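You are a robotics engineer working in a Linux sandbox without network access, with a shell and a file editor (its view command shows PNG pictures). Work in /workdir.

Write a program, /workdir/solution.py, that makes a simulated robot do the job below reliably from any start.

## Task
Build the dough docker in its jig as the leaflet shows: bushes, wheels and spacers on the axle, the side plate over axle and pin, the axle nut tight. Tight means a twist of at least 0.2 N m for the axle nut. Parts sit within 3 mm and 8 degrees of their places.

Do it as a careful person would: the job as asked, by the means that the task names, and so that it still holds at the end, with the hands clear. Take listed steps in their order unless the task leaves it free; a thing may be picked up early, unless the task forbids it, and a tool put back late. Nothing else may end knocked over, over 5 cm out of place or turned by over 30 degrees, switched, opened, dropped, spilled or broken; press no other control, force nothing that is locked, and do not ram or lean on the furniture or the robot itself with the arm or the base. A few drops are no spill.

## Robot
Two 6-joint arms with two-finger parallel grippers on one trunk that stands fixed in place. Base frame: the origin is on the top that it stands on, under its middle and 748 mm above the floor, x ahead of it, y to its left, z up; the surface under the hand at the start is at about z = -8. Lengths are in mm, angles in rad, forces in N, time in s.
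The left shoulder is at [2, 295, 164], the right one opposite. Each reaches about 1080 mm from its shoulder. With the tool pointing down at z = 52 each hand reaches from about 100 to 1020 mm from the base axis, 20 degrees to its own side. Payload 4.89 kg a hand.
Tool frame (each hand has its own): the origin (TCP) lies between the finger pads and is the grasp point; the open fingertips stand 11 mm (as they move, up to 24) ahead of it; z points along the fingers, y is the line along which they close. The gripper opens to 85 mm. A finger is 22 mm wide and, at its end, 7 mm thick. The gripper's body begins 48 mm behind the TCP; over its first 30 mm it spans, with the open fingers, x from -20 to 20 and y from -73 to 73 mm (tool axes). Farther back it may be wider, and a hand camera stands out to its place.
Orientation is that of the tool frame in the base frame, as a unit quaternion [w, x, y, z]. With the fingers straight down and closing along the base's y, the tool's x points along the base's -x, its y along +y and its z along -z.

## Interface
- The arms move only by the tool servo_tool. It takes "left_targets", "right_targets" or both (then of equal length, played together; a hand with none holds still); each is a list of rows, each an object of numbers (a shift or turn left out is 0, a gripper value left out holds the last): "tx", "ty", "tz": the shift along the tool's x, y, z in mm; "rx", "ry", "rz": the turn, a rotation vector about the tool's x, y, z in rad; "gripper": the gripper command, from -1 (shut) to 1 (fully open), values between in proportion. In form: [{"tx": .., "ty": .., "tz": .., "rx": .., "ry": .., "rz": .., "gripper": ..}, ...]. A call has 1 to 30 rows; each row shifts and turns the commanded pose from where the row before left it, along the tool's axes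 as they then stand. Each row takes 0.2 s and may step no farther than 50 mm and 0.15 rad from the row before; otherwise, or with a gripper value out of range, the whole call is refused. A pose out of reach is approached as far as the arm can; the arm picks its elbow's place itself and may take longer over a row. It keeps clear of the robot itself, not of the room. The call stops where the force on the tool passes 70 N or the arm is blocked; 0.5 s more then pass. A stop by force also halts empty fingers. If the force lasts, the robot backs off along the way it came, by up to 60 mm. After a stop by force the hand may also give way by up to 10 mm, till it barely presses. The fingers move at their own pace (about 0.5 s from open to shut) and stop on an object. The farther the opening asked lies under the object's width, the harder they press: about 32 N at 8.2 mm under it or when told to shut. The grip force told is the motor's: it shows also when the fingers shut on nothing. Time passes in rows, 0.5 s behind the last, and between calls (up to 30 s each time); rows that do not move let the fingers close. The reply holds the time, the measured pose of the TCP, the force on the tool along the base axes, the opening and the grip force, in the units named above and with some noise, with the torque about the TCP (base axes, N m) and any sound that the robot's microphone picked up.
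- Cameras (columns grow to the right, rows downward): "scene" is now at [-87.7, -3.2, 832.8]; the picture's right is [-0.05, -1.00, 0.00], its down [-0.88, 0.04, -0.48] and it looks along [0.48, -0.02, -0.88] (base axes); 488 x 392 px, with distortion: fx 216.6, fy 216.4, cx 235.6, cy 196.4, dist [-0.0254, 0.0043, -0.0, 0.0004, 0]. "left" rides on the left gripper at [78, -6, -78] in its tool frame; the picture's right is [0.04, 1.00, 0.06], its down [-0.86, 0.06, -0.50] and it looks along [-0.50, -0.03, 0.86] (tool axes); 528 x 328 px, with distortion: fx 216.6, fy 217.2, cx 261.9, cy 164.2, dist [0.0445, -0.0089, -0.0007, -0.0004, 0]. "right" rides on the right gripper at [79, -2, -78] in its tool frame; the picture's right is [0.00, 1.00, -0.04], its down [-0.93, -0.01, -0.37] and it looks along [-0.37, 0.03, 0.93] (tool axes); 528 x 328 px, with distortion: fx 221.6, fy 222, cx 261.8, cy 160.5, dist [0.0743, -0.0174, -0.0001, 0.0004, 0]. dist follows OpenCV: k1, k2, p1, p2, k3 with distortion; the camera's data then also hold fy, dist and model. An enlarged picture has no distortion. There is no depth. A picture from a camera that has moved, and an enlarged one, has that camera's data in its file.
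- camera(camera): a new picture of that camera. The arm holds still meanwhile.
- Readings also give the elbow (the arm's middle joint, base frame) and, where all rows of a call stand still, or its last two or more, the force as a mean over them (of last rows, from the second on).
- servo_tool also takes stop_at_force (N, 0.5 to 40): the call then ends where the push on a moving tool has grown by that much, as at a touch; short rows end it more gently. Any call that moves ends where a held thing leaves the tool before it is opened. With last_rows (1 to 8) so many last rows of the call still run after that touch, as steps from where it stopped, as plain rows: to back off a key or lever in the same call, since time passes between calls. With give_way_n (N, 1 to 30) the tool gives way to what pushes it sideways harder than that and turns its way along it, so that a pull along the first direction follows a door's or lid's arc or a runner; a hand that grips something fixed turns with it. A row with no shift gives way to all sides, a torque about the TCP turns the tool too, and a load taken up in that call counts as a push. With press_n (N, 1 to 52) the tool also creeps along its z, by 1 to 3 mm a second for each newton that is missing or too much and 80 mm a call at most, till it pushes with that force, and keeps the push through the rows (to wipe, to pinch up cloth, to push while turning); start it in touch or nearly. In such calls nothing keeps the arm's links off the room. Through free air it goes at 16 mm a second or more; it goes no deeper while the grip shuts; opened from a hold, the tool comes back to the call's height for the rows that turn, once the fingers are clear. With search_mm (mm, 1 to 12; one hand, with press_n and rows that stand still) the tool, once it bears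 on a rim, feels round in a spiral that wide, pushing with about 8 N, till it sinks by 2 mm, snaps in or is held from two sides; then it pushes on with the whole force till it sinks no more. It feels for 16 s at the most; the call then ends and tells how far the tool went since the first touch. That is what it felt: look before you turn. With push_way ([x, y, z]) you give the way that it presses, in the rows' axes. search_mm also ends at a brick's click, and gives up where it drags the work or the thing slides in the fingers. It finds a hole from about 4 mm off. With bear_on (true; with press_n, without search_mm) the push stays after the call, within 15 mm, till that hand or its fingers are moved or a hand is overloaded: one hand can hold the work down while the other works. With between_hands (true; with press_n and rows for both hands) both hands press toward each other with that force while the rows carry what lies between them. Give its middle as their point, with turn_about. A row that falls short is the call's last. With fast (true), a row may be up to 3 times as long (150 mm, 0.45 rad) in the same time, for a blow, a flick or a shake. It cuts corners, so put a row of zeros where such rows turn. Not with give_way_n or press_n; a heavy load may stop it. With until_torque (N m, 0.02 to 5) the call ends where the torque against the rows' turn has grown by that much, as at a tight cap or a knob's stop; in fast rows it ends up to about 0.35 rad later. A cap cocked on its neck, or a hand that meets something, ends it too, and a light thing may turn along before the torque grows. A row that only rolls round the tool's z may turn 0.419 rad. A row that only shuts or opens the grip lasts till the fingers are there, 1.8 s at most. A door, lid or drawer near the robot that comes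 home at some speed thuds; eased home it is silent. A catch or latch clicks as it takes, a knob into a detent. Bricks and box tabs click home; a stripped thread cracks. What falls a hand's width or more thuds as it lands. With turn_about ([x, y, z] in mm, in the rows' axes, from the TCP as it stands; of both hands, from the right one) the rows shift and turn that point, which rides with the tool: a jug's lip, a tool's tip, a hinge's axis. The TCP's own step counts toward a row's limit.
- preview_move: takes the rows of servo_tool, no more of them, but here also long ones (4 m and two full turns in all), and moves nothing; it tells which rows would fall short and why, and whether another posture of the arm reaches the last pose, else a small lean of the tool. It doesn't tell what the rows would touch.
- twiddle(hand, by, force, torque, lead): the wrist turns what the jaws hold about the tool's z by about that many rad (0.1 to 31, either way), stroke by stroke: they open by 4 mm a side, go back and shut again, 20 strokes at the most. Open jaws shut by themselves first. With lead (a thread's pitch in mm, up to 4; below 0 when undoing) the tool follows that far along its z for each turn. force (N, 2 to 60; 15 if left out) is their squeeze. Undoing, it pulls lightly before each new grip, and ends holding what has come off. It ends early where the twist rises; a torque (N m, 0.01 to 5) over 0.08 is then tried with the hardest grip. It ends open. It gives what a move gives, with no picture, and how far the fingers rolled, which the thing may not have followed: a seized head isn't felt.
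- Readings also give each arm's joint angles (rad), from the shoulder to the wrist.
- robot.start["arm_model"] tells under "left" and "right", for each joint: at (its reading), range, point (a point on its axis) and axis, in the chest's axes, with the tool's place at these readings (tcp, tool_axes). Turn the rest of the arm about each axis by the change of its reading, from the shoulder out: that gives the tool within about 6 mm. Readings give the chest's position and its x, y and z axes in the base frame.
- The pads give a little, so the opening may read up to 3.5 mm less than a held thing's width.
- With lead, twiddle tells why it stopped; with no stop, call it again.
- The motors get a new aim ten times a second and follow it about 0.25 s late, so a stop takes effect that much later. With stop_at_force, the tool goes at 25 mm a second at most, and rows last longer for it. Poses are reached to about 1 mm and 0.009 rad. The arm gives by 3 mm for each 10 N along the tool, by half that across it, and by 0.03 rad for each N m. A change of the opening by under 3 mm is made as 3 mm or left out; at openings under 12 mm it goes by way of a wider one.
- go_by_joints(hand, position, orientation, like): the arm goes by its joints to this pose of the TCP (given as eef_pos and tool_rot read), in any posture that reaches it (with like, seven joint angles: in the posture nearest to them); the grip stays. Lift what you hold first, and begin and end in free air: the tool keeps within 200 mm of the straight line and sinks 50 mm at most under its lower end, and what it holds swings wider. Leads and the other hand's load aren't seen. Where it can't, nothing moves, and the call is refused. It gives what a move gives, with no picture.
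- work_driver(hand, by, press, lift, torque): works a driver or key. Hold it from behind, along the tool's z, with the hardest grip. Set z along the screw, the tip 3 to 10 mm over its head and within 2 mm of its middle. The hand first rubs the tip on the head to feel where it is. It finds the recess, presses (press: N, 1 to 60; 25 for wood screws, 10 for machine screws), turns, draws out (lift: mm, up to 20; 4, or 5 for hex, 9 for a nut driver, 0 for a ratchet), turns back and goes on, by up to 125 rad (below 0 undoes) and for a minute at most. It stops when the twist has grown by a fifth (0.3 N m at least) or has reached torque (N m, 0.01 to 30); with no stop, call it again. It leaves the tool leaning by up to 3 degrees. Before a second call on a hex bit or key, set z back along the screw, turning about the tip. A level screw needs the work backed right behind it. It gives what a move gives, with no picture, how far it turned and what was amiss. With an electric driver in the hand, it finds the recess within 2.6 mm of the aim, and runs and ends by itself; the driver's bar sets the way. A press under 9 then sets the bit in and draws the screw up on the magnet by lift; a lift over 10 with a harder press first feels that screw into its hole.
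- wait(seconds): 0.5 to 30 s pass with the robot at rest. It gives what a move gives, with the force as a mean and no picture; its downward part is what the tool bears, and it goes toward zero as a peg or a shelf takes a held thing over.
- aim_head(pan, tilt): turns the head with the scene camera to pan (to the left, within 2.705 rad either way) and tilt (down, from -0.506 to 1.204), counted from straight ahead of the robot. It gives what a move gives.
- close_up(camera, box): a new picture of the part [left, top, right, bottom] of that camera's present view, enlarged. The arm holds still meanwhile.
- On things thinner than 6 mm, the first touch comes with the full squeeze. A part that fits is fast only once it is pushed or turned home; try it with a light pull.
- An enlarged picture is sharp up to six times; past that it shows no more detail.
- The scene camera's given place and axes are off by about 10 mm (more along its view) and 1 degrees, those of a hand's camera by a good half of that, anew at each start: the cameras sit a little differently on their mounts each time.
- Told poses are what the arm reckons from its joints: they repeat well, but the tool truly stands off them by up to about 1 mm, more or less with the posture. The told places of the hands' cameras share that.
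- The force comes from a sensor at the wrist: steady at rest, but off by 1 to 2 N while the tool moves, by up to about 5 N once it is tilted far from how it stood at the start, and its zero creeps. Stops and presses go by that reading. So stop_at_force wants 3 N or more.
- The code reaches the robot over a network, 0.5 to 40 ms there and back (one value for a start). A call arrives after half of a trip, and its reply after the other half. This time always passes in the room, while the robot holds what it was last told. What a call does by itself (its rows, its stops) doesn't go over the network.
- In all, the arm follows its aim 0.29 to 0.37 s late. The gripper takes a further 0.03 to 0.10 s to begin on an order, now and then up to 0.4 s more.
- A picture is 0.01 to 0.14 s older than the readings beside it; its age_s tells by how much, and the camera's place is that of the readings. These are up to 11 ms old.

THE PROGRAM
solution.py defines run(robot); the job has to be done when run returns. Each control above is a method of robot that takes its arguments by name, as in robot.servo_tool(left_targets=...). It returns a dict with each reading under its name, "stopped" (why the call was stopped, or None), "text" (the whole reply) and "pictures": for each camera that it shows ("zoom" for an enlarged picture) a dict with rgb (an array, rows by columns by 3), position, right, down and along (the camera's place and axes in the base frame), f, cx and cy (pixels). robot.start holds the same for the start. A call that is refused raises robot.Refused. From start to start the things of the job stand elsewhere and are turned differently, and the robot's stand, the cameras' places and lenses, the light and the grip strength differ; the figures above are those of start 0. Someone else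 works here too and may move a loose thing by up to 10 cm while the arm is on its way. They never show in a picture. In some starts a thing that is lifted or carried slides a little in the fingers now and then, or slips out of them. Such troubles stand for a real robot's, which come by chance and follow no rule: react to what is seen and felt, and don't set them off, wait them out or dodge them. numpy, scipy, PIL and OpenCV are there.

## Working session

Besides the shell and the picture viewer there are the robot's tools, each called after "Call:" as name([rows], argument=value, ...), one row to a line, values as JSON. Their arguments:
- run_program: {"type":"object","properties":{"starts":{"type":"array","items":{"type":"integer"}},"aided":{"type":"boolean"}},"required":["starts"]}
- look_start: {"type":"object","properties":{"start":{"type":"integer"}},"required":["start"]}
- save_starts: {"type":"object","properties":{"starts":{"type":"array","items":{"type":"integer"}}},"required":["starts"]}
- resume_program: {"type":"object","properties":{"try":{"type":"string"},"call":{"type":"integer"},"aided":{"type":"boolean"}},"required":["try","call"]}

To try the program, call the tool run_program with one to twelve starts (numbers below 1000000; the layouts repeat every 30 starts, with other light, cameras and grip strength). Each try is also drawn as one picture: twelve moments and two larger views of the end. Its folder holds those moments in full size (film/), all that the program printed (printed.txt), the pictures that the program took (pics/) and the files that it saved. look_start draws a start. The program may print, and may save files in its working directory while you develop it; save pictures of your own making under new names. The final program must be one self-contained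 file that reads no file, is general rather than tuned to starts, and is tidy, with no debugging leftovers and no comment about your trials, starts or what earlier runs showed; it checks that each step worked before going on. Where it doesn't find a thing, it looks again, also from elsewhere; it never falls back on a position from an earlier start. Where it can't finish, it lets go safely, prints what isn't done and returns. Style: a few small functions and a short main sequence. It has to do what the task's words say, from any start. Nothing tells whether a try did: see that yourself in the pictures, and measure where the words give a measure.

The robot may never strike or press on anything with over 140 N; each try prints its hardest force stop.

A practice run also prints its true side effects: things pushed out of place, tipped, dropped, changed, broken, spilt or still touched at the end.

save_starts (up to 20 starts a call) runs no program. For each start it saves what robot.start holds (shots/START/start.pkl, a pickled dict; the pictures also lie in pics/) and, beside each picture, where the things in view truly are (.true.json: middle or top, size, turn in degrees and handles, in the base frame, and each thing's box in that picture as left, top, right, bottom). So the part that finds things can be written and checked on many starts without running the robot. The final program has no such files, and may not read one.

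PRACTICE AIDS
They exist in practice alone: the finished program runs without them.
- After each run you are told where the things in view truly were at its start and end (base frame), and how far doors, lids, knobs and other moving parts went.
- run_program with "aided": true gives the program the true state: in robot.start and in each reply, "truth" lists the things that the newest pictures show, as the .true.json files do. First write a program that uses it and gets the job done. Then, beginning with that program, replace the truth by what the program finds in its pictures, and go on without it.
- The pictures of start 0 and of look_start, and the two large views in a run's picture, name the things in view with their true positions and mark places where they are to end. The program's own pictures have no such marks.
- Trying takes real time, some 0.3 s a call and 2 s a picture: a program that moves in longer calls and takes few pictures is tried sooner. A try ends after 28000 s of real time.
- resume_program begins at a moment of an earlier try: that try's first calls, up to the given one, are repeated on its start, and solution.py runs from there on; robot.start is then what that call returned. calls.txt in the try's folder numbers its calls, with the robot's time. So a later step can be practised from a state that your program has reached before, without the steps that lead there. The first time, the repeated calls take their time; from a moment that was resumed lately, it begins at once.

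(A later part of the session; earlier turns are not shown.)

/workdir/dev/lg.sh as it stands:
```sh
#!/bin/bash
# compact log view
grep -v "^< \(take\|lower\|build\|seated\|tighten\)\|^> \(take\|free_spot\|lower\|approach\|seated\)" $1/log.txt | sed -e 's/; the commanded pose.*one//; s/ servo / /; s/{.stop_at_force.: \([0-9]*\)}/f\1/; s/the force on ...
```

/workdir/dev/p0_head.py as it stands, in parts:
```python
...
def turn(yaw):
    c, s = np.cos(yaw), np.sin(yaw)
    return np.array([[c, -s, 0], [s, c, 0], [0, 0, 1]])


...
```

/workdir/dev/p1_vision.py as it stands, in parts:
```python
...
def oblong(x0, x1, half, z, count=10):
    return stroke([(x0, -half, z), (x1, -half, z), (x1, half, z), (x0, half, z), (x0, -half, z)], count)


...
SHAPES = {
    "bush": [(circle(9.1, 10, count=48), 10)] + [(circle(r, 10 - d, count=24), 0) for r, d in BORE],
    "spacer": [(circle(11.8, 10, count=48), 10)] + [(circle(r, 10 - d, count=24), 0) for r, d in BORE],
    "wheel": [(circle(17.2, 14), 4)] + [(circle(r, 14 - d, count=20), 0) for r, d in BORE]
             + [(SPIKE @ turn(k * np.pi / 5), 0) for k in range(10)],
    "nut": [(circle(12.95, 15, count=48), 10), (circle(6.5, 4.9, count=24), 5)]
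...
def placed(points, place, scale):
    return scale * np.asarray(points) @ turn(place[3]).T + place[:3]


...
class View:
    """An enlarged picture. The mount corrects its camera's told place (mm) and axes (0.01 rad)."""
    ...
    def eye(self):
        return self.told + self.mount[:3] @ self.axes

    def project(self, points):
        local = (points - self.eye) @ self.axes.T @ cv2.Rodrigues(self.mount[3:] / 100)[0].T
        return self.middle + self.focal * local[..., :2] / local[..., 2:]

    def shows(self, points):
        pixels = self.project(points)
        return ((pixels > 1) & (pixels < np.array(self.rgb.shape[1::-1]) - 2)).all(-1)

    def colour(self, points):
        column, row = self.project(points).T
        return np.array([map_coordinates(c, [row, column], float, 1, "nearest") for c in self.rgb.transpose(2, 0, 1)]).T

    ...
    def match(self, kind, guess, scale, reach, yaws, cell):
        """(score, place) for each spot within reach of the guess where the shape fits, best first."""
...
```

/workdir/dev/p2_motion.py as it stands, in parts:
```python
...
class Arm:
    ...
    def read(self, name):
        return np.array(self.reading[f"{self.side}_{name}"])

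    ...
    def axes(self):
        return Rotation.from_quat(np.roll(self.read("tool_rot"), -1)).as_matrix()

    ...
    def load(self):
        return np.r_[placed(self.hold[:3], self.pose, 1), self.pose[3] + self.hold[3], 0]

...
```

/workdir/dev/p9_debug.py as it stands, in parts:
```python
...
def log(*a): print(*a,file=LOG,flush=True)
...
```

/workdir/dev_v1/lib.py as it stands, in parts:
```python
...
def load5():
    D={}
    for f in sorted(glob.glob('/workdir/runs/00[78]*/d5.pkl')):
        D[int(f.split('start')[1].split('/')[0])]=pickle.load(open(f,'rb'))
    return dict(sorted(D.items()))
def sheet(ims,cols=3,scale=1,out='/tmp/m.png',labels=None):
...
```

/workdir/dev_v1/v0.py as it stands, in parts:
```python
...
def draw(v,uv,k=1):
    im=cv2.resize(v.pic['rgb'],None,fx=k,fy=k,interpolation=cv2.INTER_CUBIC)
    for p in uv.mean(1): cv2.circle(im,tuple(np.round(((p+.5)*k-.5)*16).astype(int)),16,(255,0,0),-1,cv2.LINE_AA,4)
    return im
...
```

```bash
cd /workdir; ls runs/012_start0 runs/012_start3 runs/013_start6; for s in 0 1 3 5; do echo "== $s"; uniq -c runs/012_start$s/printed.txt; done; dev/lg.sh runs/013_start6 170 | grep -v SURVEY | sed -n '60,175p'
```

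```text
runs/012_start0:
calls.txt
film
film.png
log.txt
printed.txt
solution.py

runs/012_start3:
calls.txt
dbg.pkl
film
film.png
log.txt
pics
printed.txt
solution.py

runs/013_start6:
calls.txt
dbg.pkl
film
film.png
log.txt
pics
printed.txt
solution.py
== 0
      1 step 2: the fingers missed the wheel
      1 step 5: the right hand fell short
      1 step 13: the nut slipped out of the fingers
     14 step 13: no nut is to be seen
      1 Stopped: the nut could not be fitted. Not fitted: nut.
      1 real 2885 s, 2230 calls, 1672 pics
== 1
      1 step 12: the left hand fell short
      3 step 13: the nut has slid in the fingers
      1 real 1062 s, 461 calls, 108 pics
== 3
      2 step 12: the plate slipped out of the fingers
      1 step 13: the nut has slid in the fingers
      1 step 13: the nut slipped out of the fingers
     14 step 13: the nut has slid in the fingers
      1 Stopped: the nut could not be fitted. Not fitted: nut.
      1 real 830 s, 711 calls, 166 pics
== 5
      1 step 1: the right hand fell short
     15 step 13: no nut is to be seen
      1 Stopped: the nut could not be fitted. Not fitted: nut.
      1 real 3593 s, 2314 calls, 1696 pics
   128 l t150 2  [306.3, 279.9, 108.8] gap 38.1 0.0  
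  SIGHT 129 nut [259.2 286.7 -8.0 -0.01 3.14] -> ('[-0.2 -0.5 0.0 -0.01 3.14]', 'score 0.73')
< approach (left,[259.2 286.7 -8.0 -0.01 3.14],[256.0 279.1 19.5 1.18 -0.55],24.2,38.2,False,1.0,1.6)
   131 l t152 2  [256.1, 279.2, 81.6] gap 38.1 0.0  
   132 l t157 21 f6 [255.1, 277.5, 19.1] gap 38.1 0.2  
   133 l t158 1  [255.0, 277.5, 19.1] gap 23.2 41.9  
   134 l t160 3  [256.8, 278.5, 91.7] gap 23.2 42.2  
< free_spot ([440.0 300.0 -8.0 0.30 0.00],[440.9 312.4 14.0 1.50 1.02])
   136 l t166 13  [440.2, 311.3, 85.9] gap 23.2 42.2  
   137 l t169 21 f5 [440.1, 311.7, 47.1] gap 0.0 33.9 stopped in row 14: the held thing left the tool 
   138 l t171 2  [440.6, 312.0, 87.7] gap 0.0 34.0  
   140 l t174 14  [499.8, 400.1, 400.0] gap 0.0 33.9  
   157 l t210 22  [345.1, 201.2, 90.1] gap 0.0 33.6  
   158 l t211 1  [345.1, 201.3, 90.0] gap 38.1 0.2  
  SIGHT 159 nut [337.8 197.5 -8.0 0.12 3.14] -> None
!  approach Trouble('the nut is not where it was seen')
   161 l t218 22  [500.1, 399.2, 400.3] gap 38.1 0.1  
   178 l t252 11  [331.8, 196.9, 91.4] gap 38.1 0.0  
   179 l t252 1  [332.0, 197.0, 91.5] gap 38.1 0.1  
  SIGHT 180 nut [337.7 197.6 -8.0 0.15 3.14] -> None
!  approach Trouble('the nut is not where it was seen')
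   183 l t259 11  [498.6, 400.7, 400.7] gap 38.1 0.0  
   200 r t293 10  [589.9, -547.1, 197.5] gap 85.1 0.2 stopped in row 9: the force on the tool passed its limit at 143 N  ['stops so far: 1, the hardest at 143 N']
!  approach Trouble('stopped in row 9: the force on the tool passed its limit at 143 N ')
   202 r t295 7  [500.4, -400.5, 400.8] gap 85.1 0.1  ['stops so far: 1, the hardest at 143 N']
   219 r t332 21  [333.7, 206.3, 94.7] gap 85.1 0.1  ['stops so far: 1, the hardest at 143 N']
   220 r t333 1  [333.9, 205.4, 90.8] gap 85.1 0.1  ['stops so far: 1, the hardest at 143 N']
   221 r t334 1  [334.2, 205.0, 90.7] gap 38.1 0.1  ['stops so far: 1, the hardest at 143 N']
  SIGHT 222 nut [337.6 197.5 -8.7 0.13 3.14] -> None
!  approach Trouble('the nut is not where it was seen')
   224 r t341 21  [499.1, -399.9, 400.5] gap 38.1 0.0  ['stops so far: 1, the hardest at 143 N']
   241 r t379 30  [347.5, 196.2, 168.0] gap 38.1 0.0  ['stops so far: 1, the hardest at 143 N']
   242 r t380 3  [345.7, 195.4, 90.5] gap 38.1 0.1  ['stops so far: 1, the hardest at 143 N']
   243 r t381 1  [345.7, 195.4, 90.6] gap 38.1 0.2  ['stops so far: 1, the hardest at 143 N']
  SIGHT 244 nut [337.7 197.4 -8.7 0.08 3.14] -> None
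!  approach Trouble('the nut is not where it was seen')
####  spacer
   246 r t389 30  [488.1, -349.6, 397.5] gap 38.1 0.0  ['stops so far: 1, the hardest at 143 N']
   247 r t390 3  [500.0, -400.0, 400.8] gap 38.1 0.1  ['stops so far: 1, the hardest at 143 N']
   264 l t407 11  [341.9, 197.7, 87.9] gap 38.1 0.1  ['stops so far: 1, the hardest at 143 N']
   265 l t408 1  [341.9, 198.1, 88.2] gap 38.1 0.1  ['stops so far: 1, the hardest at 143 N']
  SIGHT 266 spacer [341.6 198.6 -8.0 0.00 0.00] -> ('[0.7 -0.0 0.0 0.00 0.00]', 'score 0.95')
< approach (left,[342.3 198.6 -8.0 0.00 0.00],[342.3 198.6 17.4 0.00 0.00],22.3,36.3,True,0.0,0.0)
   268 l t410 1  [342.1, 198.3, 79.6] gap 38.1 0.1  ['stops so far: 1, the hardest at 143 N']
   269 l t414 21 f6 [342.4, 198.7, 16.4] gap 38.1 0.0  ['stops so far: 1, the hardest at 143 N']
   270 l t415 1  [342.4, 198.7, 16.3] gap 0.0 33.8  ['stops so far: 1, the hardest at 143 N']
   271 l t416 1  [342.3, 198.7, 16.3] gap 36.1 0.1  ['stops so far: 1, the hardest at 143 N']
!  take Trouble('the fingers missed the spacer')
   272 l t418 3  [341.9, 198.8, 86.6] gap 36.1 0.1  ['stops so far: 1, the hardest at 143 N']
   274 l t421 11  [500.7, 400.5, 399.6] gap 36.1 0.0  ['stops so far: 1, the hardest at 143 N']
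   291 l t455 11  [302.1, 234.2, 87.8] gap 36.1 0.0  ['stops so far: 1, the hardest at 143 N']
   292 l t456 1  [302.1, 234.4, 87.9] gap 36.1 0.1  ['stops so far: 1, the hardest at 143 N']
  SIGHT 293 spacer [303.2 232.9 -8.0 0.00 0.00] -> ('[0.7 -0.1 0.0 0.00 0.00]', 'score 0.96')
   295 l t458 2  [352.4, 234.3, 107.1] gap 36.1 0.0  ['stops so far: 1, the hardest at 143 N']
  SIGHT 296 spacer [303.9 232.8 -8.0 0.00 0.00] -> ('[0.2 0.2 0.0 0.00 0.00]', 'score 0.97')
< approach (left,[303.9 232.8 -8.0 0.00 0.00],[303.9 232.8 17.4 -0.00 0.00],22.3,36.3,True,0.0,0.0)
   298 l t459 2  [303.9, 232.7, 79.8] gap 36.1 0.0  ['stops so far: 1, the hardest at 143 N']
   299 l t464 21 f6 [304.6, 232.6, 16.6] gap 36.1 0.1  ['stops so far: 1, the hardest at 143 N']
   300 l t465 1  [304.7, 232.5, 16.8] gap 22.1 41.6  ['stops so far: 1, the hardest at 143 N']
   301 l t466 3  [302.9, 233.8, 89.4] gap 22.1 41.7  ['stops so far: 1, the hardest at 143 N']
   303 l t469 9  [271.7, 100.2, 201.4] gap 85.1 0.1  ['stops so far: 1, the hardest at 143 N']
DROPPED at [295.2 200.5 202.0 -0.06 0.00]
   305 l t472 11  [501.5, 398.8, 400.3] gap 85.1 0.0  ['stops so far: 1, the hardest at 143 N']
   322 l t508 22  [309.5, 237.5, 87.6] gap 85.1 0.1  ['stops so far: 1, the hardest at 143 N']
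   323 l t509 1  [309.5, 237.5, 87.5] gap 36.1 0.0  ['stops so far: 1, the hardest at 143 N']
  SIGHT 324 spacer [307.6 238.6 -8.0 0.00 0.00] -> ('[1.1 0.1 0.0 0.00 0.00]', 'score 0.97')
   326 l t511 2  [360.1, 237.6, 107.3] gap 36.1 0.0  ['stops so far: 1, the hardest at 143 N']
  SIGHT 327 spacer [308.6 238.7 -8.0 0.00 0.00] -> ('[0.4 -0.1 0.0 0.00 0.00]', 'score 0.96')
< approach (left,[308.6 238.7 -8.0 0.00 0.00],[308.6 238.7 17.4 -2.83 0.00],22.3,36.3,True,0.0,0.0)
####  bush
   329 l t516 22  [499.3, 400.5, 400.5] gap 36.1 0.1  ['stops so far: 1, the hardest at 143 N']
   346 r t533 13  [273.4, -106.7, 85.7] gap 38.1 0.0  ['stops so far: 1, the hardest at 143 N']
   347 r t534 1  [272.1, -105.1, 88.8] gap 38.1 0.1  ['stops so far: 1, the hardest at 143 N']
   348 r t535 1  [272.2, -105.0, 88.8] gap 31.1 0.0  ['stops so far: 1, the hardest at 143 N']
  SIGHT 349 bush [271.9 -105.3 -8.7 0.00 0.00] -> ('[0.6 1.0 0.0 0.00 0.00]', 'score 0.83')
< approach (right,[272.5 -104.3 -8.7 0.00 0.00],[272.5 -104.3 16.6 0.31 0.00],17.2,31.2,True,0.0,0.0)
   351 r t536 1  [272.6, -103.8, 78.1] gap 31.1 0.0  ['stops so far: 1, the hardest at 143 N']
   352 r t541 21 f6 [272.5, -103.6, 17.7] gap 31.1 0.2  ['stops so far: 1, the hardest at 143 N']
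   353 r t542 1  [272.5, -103.6, 17.7] gap 17.6 41.8  ['stops so far: 1, the hardest at 143 N']
   354 r t544 3  [272.4, -104.9, 88.5] gap 17.6 42.2  ['stops so far: 1, the hardest at 143 N']
   356 r t546 11  [270.6, 100.7, 201.0] gap 85.1 0.2  ['stops so far: 1, the hardest at 143 N']
DROPPED at [272.1 -22.8 201.3 0.09 0.00]
   358 r t550 15  [498.9, -400.7, 400.5] gap 85.1 0.1  ['stops so far: 1, the hardest at 143 N']
   375 r t586 14  [273.1, -34.5, 85.3] gap 85.1 0.0  ['stops so far: 1, the hardest at 143 N']
   376 r t586 1  [272.5, -32.7, 88.3] gap 85.1 0.1  ['stops so far: 1, the hardest at 143 N']
   377 r t588 1  [272.5, -32.7, 88.3] gap 31.1 0.1  ['stops so far: 1, the hardest at 143 N']
  SIGHT 378 bush [271.8 -32.5 -8.7 0.00 0.00] -> ('[0.4 0.6 0.0 0.00 0.00]', 'score 0.80')
   380 r t590 2  [322.3, -32.7, 108.1] gap 31.1 0.0  ['stops so far: 1, the hardest at 143 N']
  SIGHT 381 bush [272.2 -31.9 -8.7 0.00 0.00] -> ('[-0.2 0.1 0.0 0.00 0.00]', 'score 0.66')
< approach (right,[272.2 -31.9 -8.7 0.00 0.00],[272.2 -31.9 16.6 -0.63 0.00],17.2,31.2,True,0.0,0.0)
####  wheel
   383 r t593 13  [498.9, -399.2, 402.5] gap 31.1 0.0  ['stops so far: 1, the hardest at 143 N']
   384 r t594 1  [500.3, -399.4, 399.9] gap 31.1 0.0  ['stops so far: 1, the hardest at 143 N']
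   401 l t609 9  [358.3, 341.3, 85.2] gap 36.1 0.0  ['stops so far: 1, the hardest at 143 N']
   402 l t610 1  [358.3, 341.3, 85.2] gap 64.1 0.0  ['stops so far: 1, the hardest at 143 N']
  SIGHT 403 wheel [358.8 340.7 -8.0 0.20 0.00] -> ('[0.8 -0.3 0.0 0.00 0.00]', 'score 0.82')
< approach (left,[359.6 340.4 -8.0 0.20 0.00],[359.6 340.4 14.4 0.20 0.00],49.8,63.8,True,0.0,0.0)
   405 l t612 1  [359.4, 340.3, 77.0] gap 64.1 0.0  ['stops so far: 1, the hardest at 143 N']
   406 l t617 21 f6 [360.0, 340.0, 14.1] gap 64.1 0.2  ['stops so far: 1, the hardest at 143 N']
   407 l t618 1  [360.0, 340.1, 14.1] gap 50.1 41.5  ['stops so far: 1, the hardest at 143 N']
   408 l t620 3  [358.8, 340.5, 86.2] gap 50.1 42.0  ['stops so far: 1, the hardest at 143 N']
   410 l t622 11  [273.0, 100.5, 202.6] gap 85.1 0.0  ['heard: thud', 'stops so far: 1, the hardest at 143 N']
DROPPED at [285.0 136.4 202.0 -0.18 0.00]
   412 l t625 11  [500.5, 400.8, 398.9] gap 85.1 0.0  ['stops so far: 1, the hardest at 143 N']
   429 l t667 10  [362.3, 244.1, 84.9] gap 85.1 0.1  ['stops so far: 1, the hardest at 143 N']
   430 l t668 1  [362.3, 244.1, 84.8] gap 64.4 0.0  ['stops so far: 1, the hardest at 143 N']
  SIGHT 431 wheel [361.8 243.5 -8.0 -0.00 0.00] -> ('[0.7 -0.3 0.0 0.00 0.00]', 'score 0.80')
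   433 l t672 2  [412.6, 244.0, 104.7] gap 64.4 0.1  ['stops so far: 1, the hardest at 143 N']
  SIGHT 434 wheel [362.6 243.2 -8.0 -0.00 0.00] -> ('[0.0 -0.2 0.0 0.00 0.00]', 'score 0.87')
< approach (left,[362.6 243.2 -8.0 -0.00 0.00],[362.6 243.2 14.4 -0.63 0.00],49.8,63.8,True,0.0,0.0)
####  nut
   436 l t674 9  [500.9, 400.3, 399.7] gap 64.4 0.0  ['stops so far: 1, the hardest at 143 N']
   459 l t692 7  [439.9, 159.6, 420.2] gap 64.4 0.1  ['stops so far: 1, the hardest at 143 N']
   461 r t694 7  [438.8, -160.0, 420.9] gap 31.1 0.0  ['stops so far: 1, the hardest at 143 N']
   478 r t725 7  [500.4, -400.0, 399.0] gap 31.1 0.1  ['stops so far: 1, the hardest at 143 N']
   480 l t730 22  [312.3, 238.8, 91.1] gap 64.4 0.1  ['stops so far: 1, the hardest at 143 N']
```

```bash
cd /workdir; for s in 0 3; do echo "== $s"; dev/lg.sh runs/012_start$s 150 | grep -v SURVEY | grep -B5 -A1 "left the tool"; done; echo == 1;  dev/lg.sh runs/012_start1 150 | grep -v SURVEY | grep -B7 "slid in"
```

```text
== 0
   475 r t646 1  [269.5, -203.4, 82.1] gap 39.8 0.0  
   476 r t651 21 f6 [269.8, -203.9, 21.4] gap 39.8 0.0  
   477 r t652 1  [269.8, -203.9, 21.4] gap 25.0 31.5  
   478 r t653 3  [269.7, -203.0, 92.6] gap 25.0 31.7  
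> line_up (right,[251.5 -61.9 143.3 -0.11])
   480 r t655 9  [256.5, -99.9, 206.5] gap 0.0 25.9 stopped in row 8: the held thing left the tool ['heard: thud']
!  line_up Trouble('the nut slipped out of the fingers')
== 3
   322 r t450 1  [369.6, -406.2, 82.5] gap 39.7 0.0  
   323 r t455 21 f6 [370.2, -406.5, 19.0] gap 39.7 0.0  
   324 r t456 1  [370.2, -406.4, 19.3] gap 25.6 22.9  
   325 r t457 3  [369.6, -406.2, 92.3] gap 25.6 22.7  
> line_up (right,[295.2 -62.5 144.6 0.02])
   327 r t460 14  [315.0, -155.8, 209.1] gap 0.0 19.0 stopped in row 11: the held thing left the tool ['heard: thud']
!  line_up Trouble('the plate slipped out of the fingers')
--
  SIGHT 357 plate [317.4 -161.2 -5.1 2.93] -> ('[0.7 -0.6 0.0 -0.00]', 'score 0.82')
< approach (right,[318.1 -161.9 -5.1 2.93],[318.1 -161.9 20.1 -0.21 0.00],25.8,39.8,True)
   358 r t488 1  [318.8, -162.4, 81.7] gap 39.9 0.1  
   359 r t493 21 f6 [318.8, -161.8, 20.9] gap 39.9 0.1  
   360 r t494 1  [318.9, -161.9, 21.1] gap 25.6 22.5  
   361 r t495 3  [317.4, -161.9, 91.9] gap 0.0 18.7 stopped in row 3: the held thing left the tool 
!  take Trouble('the plate slipped out of the fingers')
--
   422 l t584 21 f6 [274.6, 75.3, 23.1] gap 39.3 0.1  
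   423 l t585 1  [274.6, 75.3, 23.1] gap 25.6 22.4  
   424 l t586 3  [274.1, 74.5, 96.1] gap 25.6 22.4  
> line_up (left,[269.3 -63.1 149.2 0.02])
   426 r t587 1  [500.2, -398.9, 399.7] gap 37.6 0.0  
   428 l t589 9  [271.7, 42.0, 212.1] gap 0.0 17.7 stopped in row 6: the held thing left the tool ['heard: thud']
!  line_up Trouble('the nut slipped out of the fingers')
== 1
   392 r t571 1  [295.1, -252.7, 89.5] gap 39.6 0.1  
   393 r t576 21 f6 [294.5, -251.6, 25.8] gap 39.6 0.1  
   394 r t577 1  [294.5, -251.5, 25.8] gap 24.4 32.1  
   395 r t578 3  [295.2, -252.7, 98.8] gap 24.4 33.1  
> line_up (right,[280.2 -67.5 149.3 0.07])
   397 r t581 9  [279.3, -67.6, 212.1] gap 24.4 32.4  
  SIGHT 398 nut [279.6 -67.6 185.1 0.07] -> None
!  line_up Trouble('the nut has slid in the fingers')
--
   407 r t598 1  [277.3, -200.2, 88.9] gap 39.2 0.1  
   408 r t603 21 f6 [277.8, -200.2, 25.9] gap 39.2 0.2  
   409 r t604 1  [277.8, -200.2, 25.9] gap 24.4 33.2  
   410 r t605 3  [276.0, -200.4, 99.0] gap 24.4 32.8  
> line_up (right,[280.2 -67.5 149.3 0.07])
   412 r t608 9  [280.7, -67.0, 211.0] gap 24.4 32.8  
  SIGHT 413 nut [279.6 -67.1 183.9 -0.01] -> None
!  line_up Trouble('the nut has slid in the fingers')
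--
   424 r t629 1  [274.0, -200.1, 89.2] gap 39.2 0.0  
   425 r t634 21 f6 [274.5, -199.8, 26.5] gap 39.2 0.2  
   426 r t635 1  [274.5, -199.8, 26.5] gap 24.4 32.5  
   427 r t636 3  [272.6, -200.1, 98.4] gap 24.4 32.5  
> line_up (right,[280.2 -67.5 149.3 0.07])
   429 r t643 29  [280.7, -68.4, 212.6] gap 24.4 32.9  
  SIGHT 430 nut [281.0 -68.4 184.9 -3.07] -> None
!  line_up Trouble('the nut has slid in the fingers')
```

```bash
cd /workdir; cat > dev/tv.py <<'E'
exec(open('/workdir/dev/lib.py').read())
def views(d):
    for p in d['pics']:
        yield p,(d['scene'] if p['cam']=='scene' else d['arms'][p['cam']][2])
class Lite(View):
    def __init__(self,picture,mount):
        self.rgb, self.mount, self.told = picture["rgb"], mount, np.array(picture["position"])
        self.axes = np.array([picture["right"], picture["down"], picture["along"]])
        self.focal, self.middle = picture["f"], np.array([picture["cx"], picture["cy"]])
def crop(v,pt,mm=45,n=160,im=None):
    c=v.project(np.array(pt[:3],float)); r=mm*v.focal/np.linalg.norm(pt[:3]-v.eye)
    M=np.float32([[n/2/r,0,n/2-c[0]*n/2/r],[0,n/2/r,n/2-c[1]*n/2/r]])
    return cv2.warpAffine(v.rgb if im is None else im,M,(n,n),flags=cv2.INTER_CUBIC)
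E
python3 - <<'E'
exec(open('/workdir/dev/tv.py').read())
ims=[];lab=[]
for r,pt,c0 in (('013_start2',(322,-189,9),160),('013_start6',(456,292,4),141)):
    d=pickle.load(open(f'/workdir/runs/{r}/dbg.pkl','rb')); n=0; seen=set()
    for p,m in views(d):
        v=Lite(p,m); pt=np.array(pt,float)
        key=(p['cam'],tuple(np.round(v.eye/30)),round(p['cx']/20),round(p['cy']/20))
        if p['call']>=c0 and (pt-v.eye)@v.axes[2]>0 and v.shows(pt) and key not in seen:
            seen.add(key); ims.append(crop(v,pt,n=200)); lab.append('%d %s'%(p['call'],p['cam'])); n+=1
            if n==16: break
sheet(ims,8,labels=lab)
E
```

```text
(no output)
```

View /tmp/m.png

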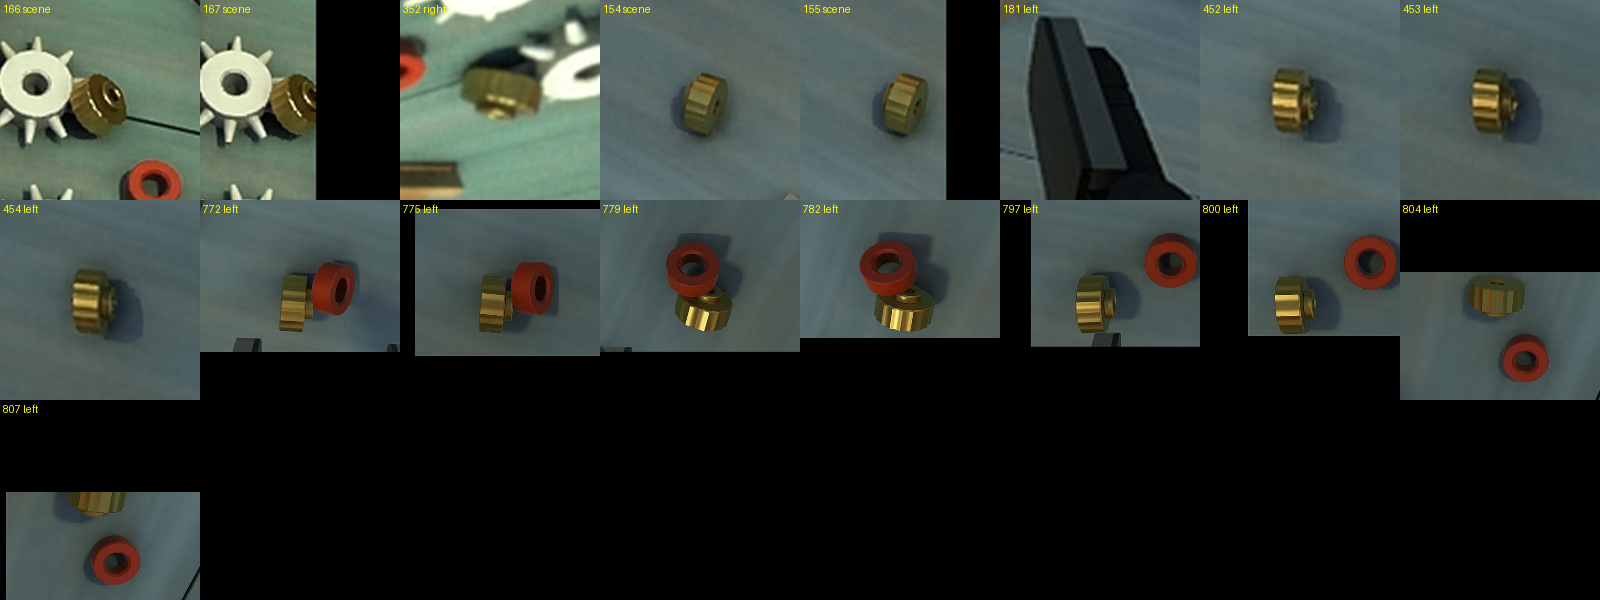

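```bash
cd /workdir; cat dev/e5.py | head -30; python3 - <<'E'
exec(open('/workdir/dev/tv.py').read())
D=load5()
for k,d in D.items():
    print(k,type(d),list(d.keys()) if isinstance(d,dict) else len(d))
    if k==1:
        for kk,v in d.items(): print(kk,type(v),len(v) if hasattr(v,'__len__') else '', list(v.keys())[:12] if isinstance(v,dict) else (list(v[0].keys()) if isinstance(v[0],dict) else ''))
    break
print(D.keys())
E
ls runs/*/dbg.pkl
```

```text
import pickle,time
np.set_printoptions(precision=2,suppress=True,linewidth=150)
def run(robot):
    pics=[]; tag=[None]; truth=[]; orig=robot.close_up
    class R:
        def __getattr__(s,k): return getattr(robot,k)
        def close_up(s,**a):
            r=orig(**a); pics.append((tag[0],r['pictures']['zoom'])); truth.append(r.get('truth')); return r
    t0=time.time()
    b=Bench(R()); sc=b.cameras['scene']
    for k,lk in enumerate(LOOKOUTS[:2][::-1]):
        for s in (SIDE if robot.start['left_eef_pos'][1]<-robot.start['right_eef_pos'][1] else ('right','left')): b.park(b.arms[s],lk)
        robot.camera(camera='scene')
        for x in (30,270,510):
            for y in ((-480,-240,0,240,480) if k else (-480,-240,240,480)):
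                tag[0]=('cell',x,y,k); sc.look([x,y,0],160)
    tag[0]=('wide',); sc.look([350,0,0],350)
    tag[0]=('leaflet',); sc.look([[550,0,0],[700,0,250]],380)
    T={t['name']:t for tt in truth if tt for t in tt}
    if 'docker frame' in T:
        f=T['docker frame']; l=T['leaflet']; b.scale=f['size'][1]/200; b.table=l['foot_top_z'][0]
        tag[0]=('leafzoom',); sc.look_at('leaflet',np.r_[l['centre'][:2],b.table,np.radians(l['yaw']+90)],l['size'][0]/424,5)
        yaw=np.radians(f['yaw']+90); jig=np.r_[np.r_[f['centre'][:2],b.table]-turn(yaw)@[87*b.scale,0,0],yaw]
        tag[0]=('jig','scene'); sc.look_at('jig',jig,b.scale,40)
        b.fixtures={'jig':(jig,b.scale),'leaflet':(np.r_[l['centre'][:2],b.table,np.radians(l['yaw']+90)],l['size'][0]/424)}
        for s,arm in b.arms.items():
            cam=b.cameras[s]
            for dy,lean,off in ((0,0,(60,0,110)),(0,0,(-10,0,55)),(1.3,0,(0,0,55)),(1.3,0.5,(0,0,55)),(-1.3,0,(0,0,55)),(-1.3,-0.4,(0,0,55))):
                pose=np.r_[0,0,0,yaw+dy*SIDE[s],lean]; pose[:3]=placed([26,0,155],jig,b.scale)-tool_axes(pose)@off
                print(s,pose,b.clearance(arm,pose,85))
1 <class 'dict'> ['pics', 'truth', 'fix', 'start']
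pics <class 'list'> 55 
truth <class 'list'> 55 
fix <class 'dict'> 2 ['jig', 'leaflet']
start <class 'dict'> 25 ['stopped', 'text', 't', 'left_eef_pos', 'left_tool_rot', 'left_ft_force', 'left_wrist_torque', 'left_finger_gap', 'left_grasp_force', 'left_joint angles', 'left_elbow', 'right_eef_pos']
dict_keys([1, 2, 3, 4, 5, 6, 7, 8, 9, 10, 11, 30])
runs/009_start0/dbg.pkl
runs/012_start1/dbg.pkl
runs/012_start2/dbg.pkl
runs/012_start3/dbg.pkl
runs/012_start4/dbg.pkl
runs/013_start2/dbg.pkl
runs/013_start6/dbg.pkl
```

```bash
cd /workdir; python3 - <<'E'
exec(open('/workdir/dev/tv.py').read())
D=load5(); ims=[];lab=[]
SHAPES['table']=[(oblong(-445,445,605,0,80),0)]
for k,d in D.items():
    p=[p for t,p in d['pics'] if t==('leaflet',)][0]; v=View(p,np.zeros(6))
    t=time.time(); res=[]
    for sc in (0.94,0.96,0.98,1,1.02,1.04):
        r=v.match('table',np.array([330,0,-5,0,0.]),sc,250,np.arange(-0.5,0.51,0.015),10)
        res.append((r[0][0],r[1][0],sc,r[0][1]))
    b=max(res,key=lambda r:r[0])
    print(k,round(p['f']),np.array([r[0] for r in res]),b,round(time.time()-t,1))
    im=v.rgb.copy(); draw(im,v,'table',b[3],b[2]); ims.append(im); lab.append(k)
sheet(ims,4,labels=lab)
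E
```

```text
1 392 [0.18 0.18 0.2  0.21 0.2  0.18] (np.float32(0.20760676), np.float32(0.10771054), 1, array([350.  , -50.  ,  -5.  ,   0.04,   0.  ])) 0.9
2 348 [0.2  0.21 0.21 0.21 0.23 0.23] (np.float32(0.23425901), np.float32(0.19929987), 1.04, array([ 560.  , -150.  ,   -5.  ,   -0.18,    0.  ])) 0.9
3 384 [0.21 0.21 0.22 0.22 0.22 0.22] (np.float32(0.22167927), np.float32(0.14299071), 1, array([370.  , -50.  ,  -5.  ,   0.03,   0.  ])) 0.9
4 383 [0.2  0.2  0.19 0.19 0.19 0.18] (np.float32(0.19837034), np.float32(0.13631858), 0.94, array([380.  ,  30.  ,  -5.  ,  -0.21,   0.  ])) 0.9
5 360 [0.24 0.23 0.23 0.24 0.22 0.21] (np.float32(0.2394742), np.float32(0.20165119), 0.94, array([ 580.  , -220.  ,   -5.  ,   -0.05,    0.  ])) 0.9
6 367 [0.19 0.19 0.19 0.22 0.23 0.22] (np.float32(0.2328102), np.float32(0.16870527), 1.02, array([310.  ,  60.  ,  -5.  ,  -0.24,   0.  ])) 0.9
7 398 [0.15 0.16 0.16 0.16 0.16 0.15] (np.float32(0.1573839), np.float32(0.11793346), 1.02, array([310.  ,  10.  ,  -5.  ,   0.09,   0.  ])) 0.9
8 384 [0.19 0.2  0.2  0.2  0.2  0.2 ] (np.float32(0.20405883), np.float32(0.13235383), 1.02, array([380.  , -70.  ,  -5.  ,   0.06,   0.  ])) 0.9
9 399 [0.17 0.17 0.16 0.16 0.16 0.16] (np.float32(0.16857009), np.float32(0.14000657), 0.94, array([420.  , -10.  ,  -5.  ,  -0.17,   0.  ])) 0.9
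10 390 [0.18 0.17 0.18 0.17 0.17 0.16] (np.float32(0.18485203), np.float32(0.16485876), 0.94, array([360.  ,  40.  ,  -5.  ,   0.16,   0.  ])) 0.9
11 386 [0.26 0.25 0.2  0.2  0.19 0.2 ] (np.float32(0.25791225), np.float32(0.18082444), 0.94, array([350.  , -10.  ,  -5.  ,   0.07,   0.  ])) 0.9
30 384 [0.17 0.18 0.2  0.2  0.19 0.19] (np.float32(0.20051675), np.float32(0.16964084), 0.98, array([580.  , -80.  ,  -5.  ,  -0.06,   0.  ])) 0.9
```

View /tmp/m.png

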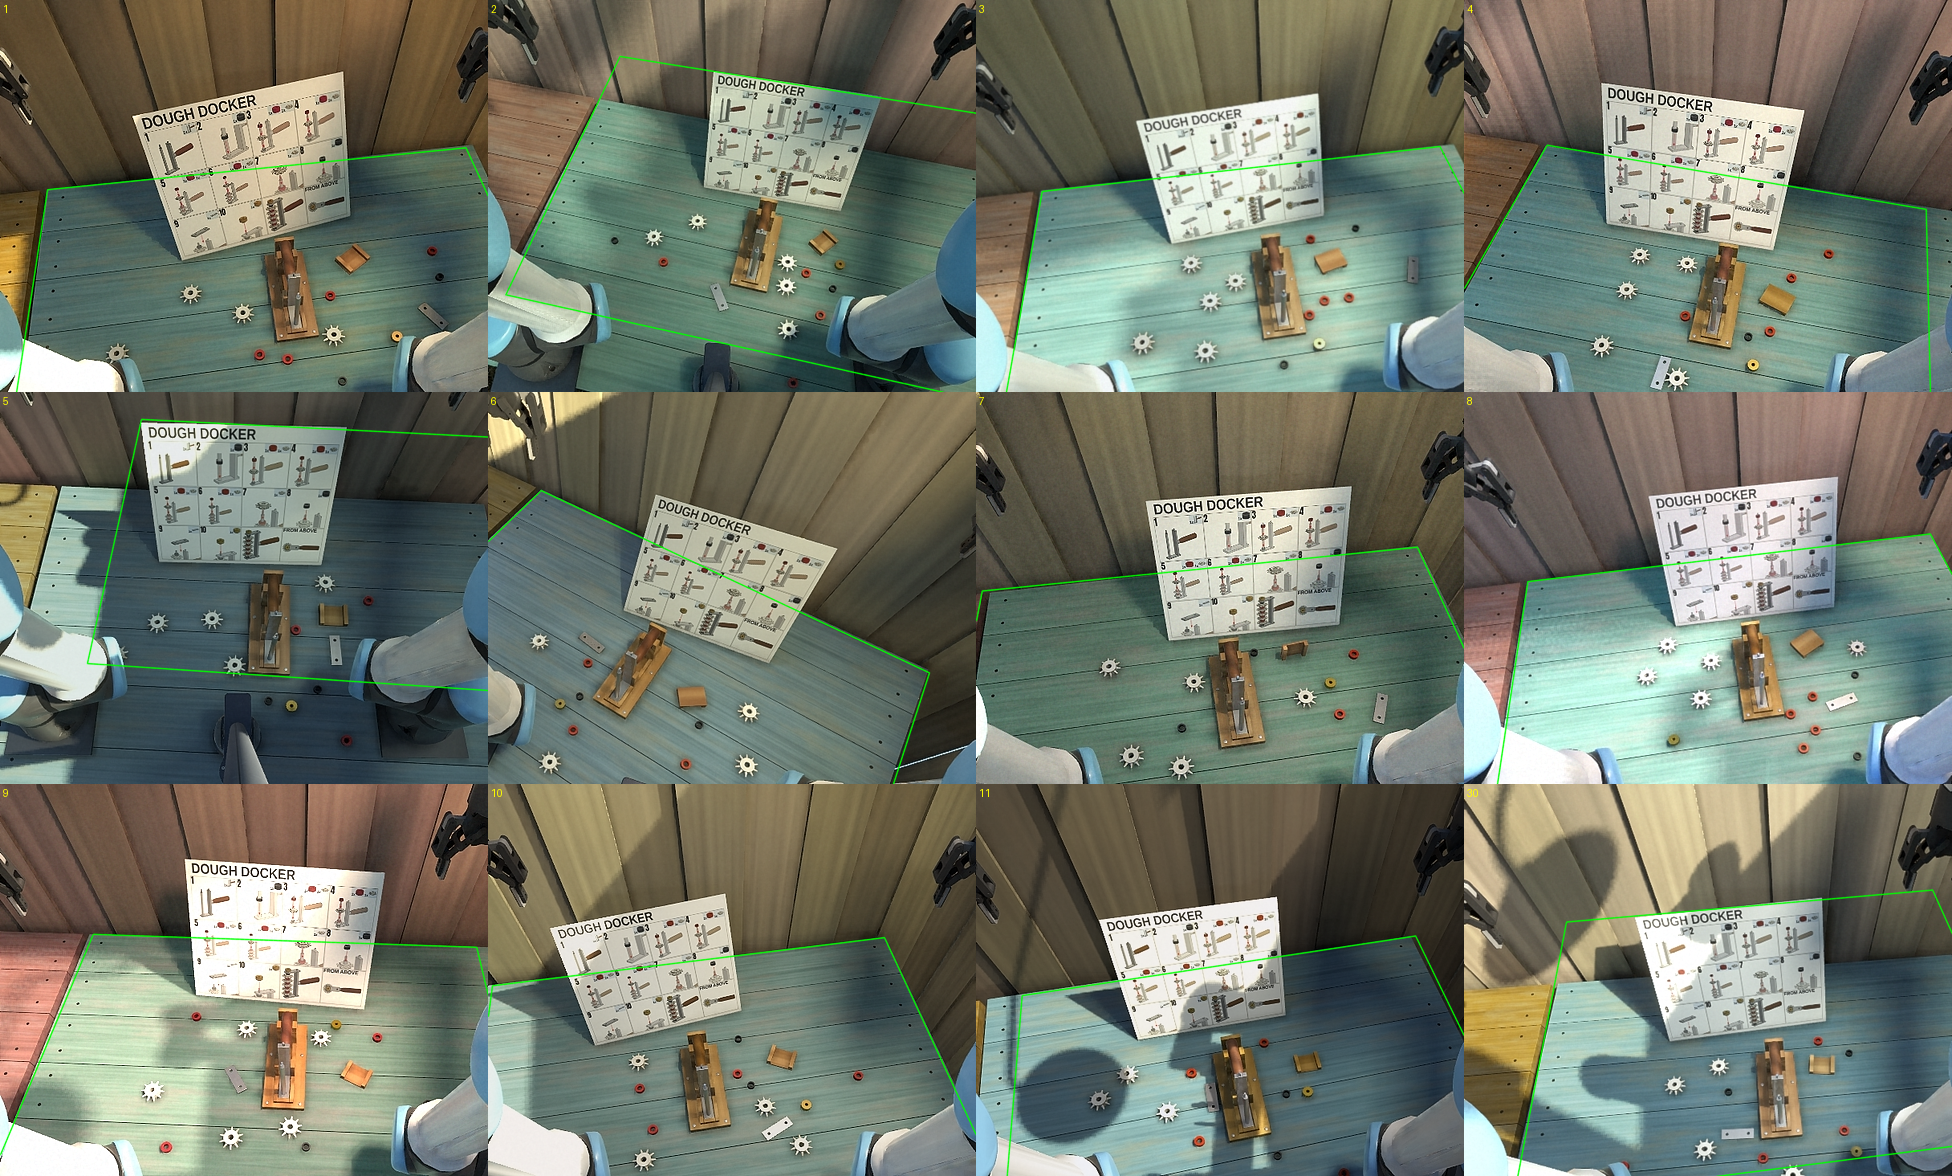

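```bash
cd /workdir; python3 - <<'E'
exec(open('/workdir/dev/tv.py').read())
ims=[];lab=[]
TABLE=(445,605)
SHAPES['table']=[(oblong(-445,445,605,0,80),0)]
def contrast(view,place,band,T=TABLE):
    tints=[np.log(view.colour(placed(oblong(-T[0]-d,T[0]+d,T[1]+d,0,40),place,1))+5)@[-1,0.5,0.5] for d in (-band,band)]
    return np.clip(tints[0]-tints[1],-0.3,0.3).mean()
for k in range(12):
    s=pickle.load(open(f'shots/{k}/start.pkl','rb')); p=dict(s['pictures']['scene']); import json
    j=json.load(open(f'shots/{k}/pics/000_scene.json')); K=np.array([[p['f'],0,p['cx']],[0,p['f'],p['cy']],[0,0,1]])
    p['rgb']=cv2.undistort(p['rgb'],K,np.array(j['dist']))[10:-10,12:-12]; p['cx']-=12; p['cy']-=10
    v=View(p,np.zeros(6)); t=time.time()
    place=np.array([350,0,-5,0,0.])
    for band in (50,15):
        places=[place+band*np.array([x,y,0,yaw/600,0]) for x,y,yaw in itertools.product(range(-4,5),repeat=3)]
        place=max(places,key=lambda p:contrast(v,p,band))
    from scipy.optimize import minimize
    r=minimize(lambda x:-contrast(v,place+[x[0],x[1],0,x[2]/600,0],6,(445+x[3],605+x[4])),np.zeros(5),method='Nelder-Mead',options=dict(initial_simplex=np.vstack([np.zeros(5),12*np.eye(5)])))
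    print(k,place,round(contrast(v,place,15),3),r.x,round(time.time()-t,1), s['arm_model']['right']['point'][0])
    im=v.rgb.copy(); draw(im,v,'table',place,1); ims.append(im); lab.append(k)
    if k==6: print([(np.array(q)-place[:3])@turn(place[3]) for q in ([589.9, -547.1, 197.5],)])
    print('   park',(np.array([500,-400,0])-place[:3])@turn(place[3]),(np.array([500,400,0])-place[:3])@turn(place[3]),'start',(s['right_eef_pos']-place[:3])@turn(place[3]),(s['left_eef_pos']-place[:3])@turn(place[3]))
sheet(ims,4,labels=lab)
E
```

```text
0 [315.   -70.    -5.    -0.11   0.  ] 0.163 [-3.6  -2.63  7.37 -5.73  6.98] 0.3 [60.0, -420.0, 0.0]
   park [ 219.6  -308.06    5.  ] [133.1  487.25   5.  ] start [ 159.85 -253.5   388.5 ] [231.44 135.22 315.8 ]
1 [365.   -65.    -5.     0.06   0.  ] 0.203 [-5.71  0.84 -7.11  1.98 10.16] 0.3 [60.0, -420.0, 0.0]
   park [ 115.24 -342.3     5.  ] [161.88 456.34   5.  ] start [  46.92 -393.81  391.4 ] [ 26.46  53.45 378.7 ]
2 [365.   -85.    -5.    -0.19   0.  ] 0.17 [ -2.59  -2.87 -11.23   4.44  12.19] 0.3 [60.0, -420.0, 0.0]
   park [ 192.53 -283.51    5.  ] [ 40.14 501.84   5.  ] start [175.86 -93.11 313.8 ] [ 90.86 327.61 394.7 ]
3 [365.   -35.    -5.     0.03   0.  ] 0.146 [ 1.98 -4.1   1.04 13.67 -6.9 ] 0.3 [60.0, -420.0, 0.0]
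   park [ 125.83 -368.26    5.  ] [145.83 431.49   5.  ] start [ 120.05 -239.48  361.4 ] [100.97 137.42 389.6 ]
4 [350.   -15.    -5.    -0.22   0.  ] 0.121 [-5.54 -4.44 19.18  0.37 18.6 ] 0.4 [60.0, -420.0, 0.0]
   park [ 229.26 -343.75    5.  ] [ 57.28 437.54   5.  ] start [ 233.7  -312.77  395.9 ] [190.67 105.56 389.  ]
5 [ 270.   -245.     -5.     -0.03    0.  ] 0.128 [  6.05  18.34   0.8    0.34 -23.97] 0.3 [60.0, -420.0, 0.0]
   park [ 233.8 -149.2    5. ] [213.8  650.55   5.  ] start [ 170.4 -193.7  359.3] [279.07 320.58 324.7 ]
6 [320.    65.    -5.    -0.25   0.  ] 0.149 [ 7.21 -0.41  2.35  3.6  13.92] 0.3 [60.0, -420.0, 0.0]
[array([ 412.95, -526.3 ,  202.5 ])]
   park [ 289.45 -406.01    5.  ] [ 91.52 369.12   5.  ] start [ 326.08 -239.47  338.  ] [158.47 190.22 333.1 ]
7 [320.   -15.    -5.     0.11   0.  ] 0.164 [ 9.73  5.4  -4.04 -2.73  3.94] 0.3 [60.0, -420.0, 0.0]
   park [ 137.32 -402.2     5.  ] [223.82 393.11   5.  ] start [ 142.87 -536.09  327.6 ] [244.78  54.96 357.5 ]
8 [385.   -65.    -5.     0.06   0.  ] 0.165 [ 5.56  1.43 -8.    5.83 15.55] 0.3 [60.0, -420.0, 0.0]
   park [  95.27 -341.13    5.  ] [141.91 457.5    5.  ] start [ 138.68 -126.1   347.6 ] [154.66 255.52 316.  ]
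9 [385.   -35.    -5.    -0.18   0.  ] 0.177 [ 7.74 -4.31  9.69  2.59  7.94] 0.4 [60.0, -420.0, 0.0]
   park [ 179.62 -337.92    5.  ] [ 33.77 448.68   5.  ] start [ 127.21 -265.36  415.4 ] [ 60.84 126.61 397.4 ]
10 [345.    70.    -5.     0.17   0.  ] 0.18 [-4.04  1.52 -4.59 -6.14  3.63] 0.3 [60.0, -420.0, 0.0]
   park [  74.88 -489.2     5.  ] [207.6  299.71   5.  ] start [ 116.78 -319.7   323.  ] [204.45  63.97 330.6 ]
11 [335.    30.    -5.     0.08   0.  ] 0.205 [-4.21  0.23  4.95 -6.4   1.22] 0.3 [60.0, -420.0, 0.0]
   park [ 128.64 -442.24    5.  ] [195.23 354.98   5.  ] start [ 224.77 -284.8   349.7 ] [174.63 229.76 328.8 ]
```

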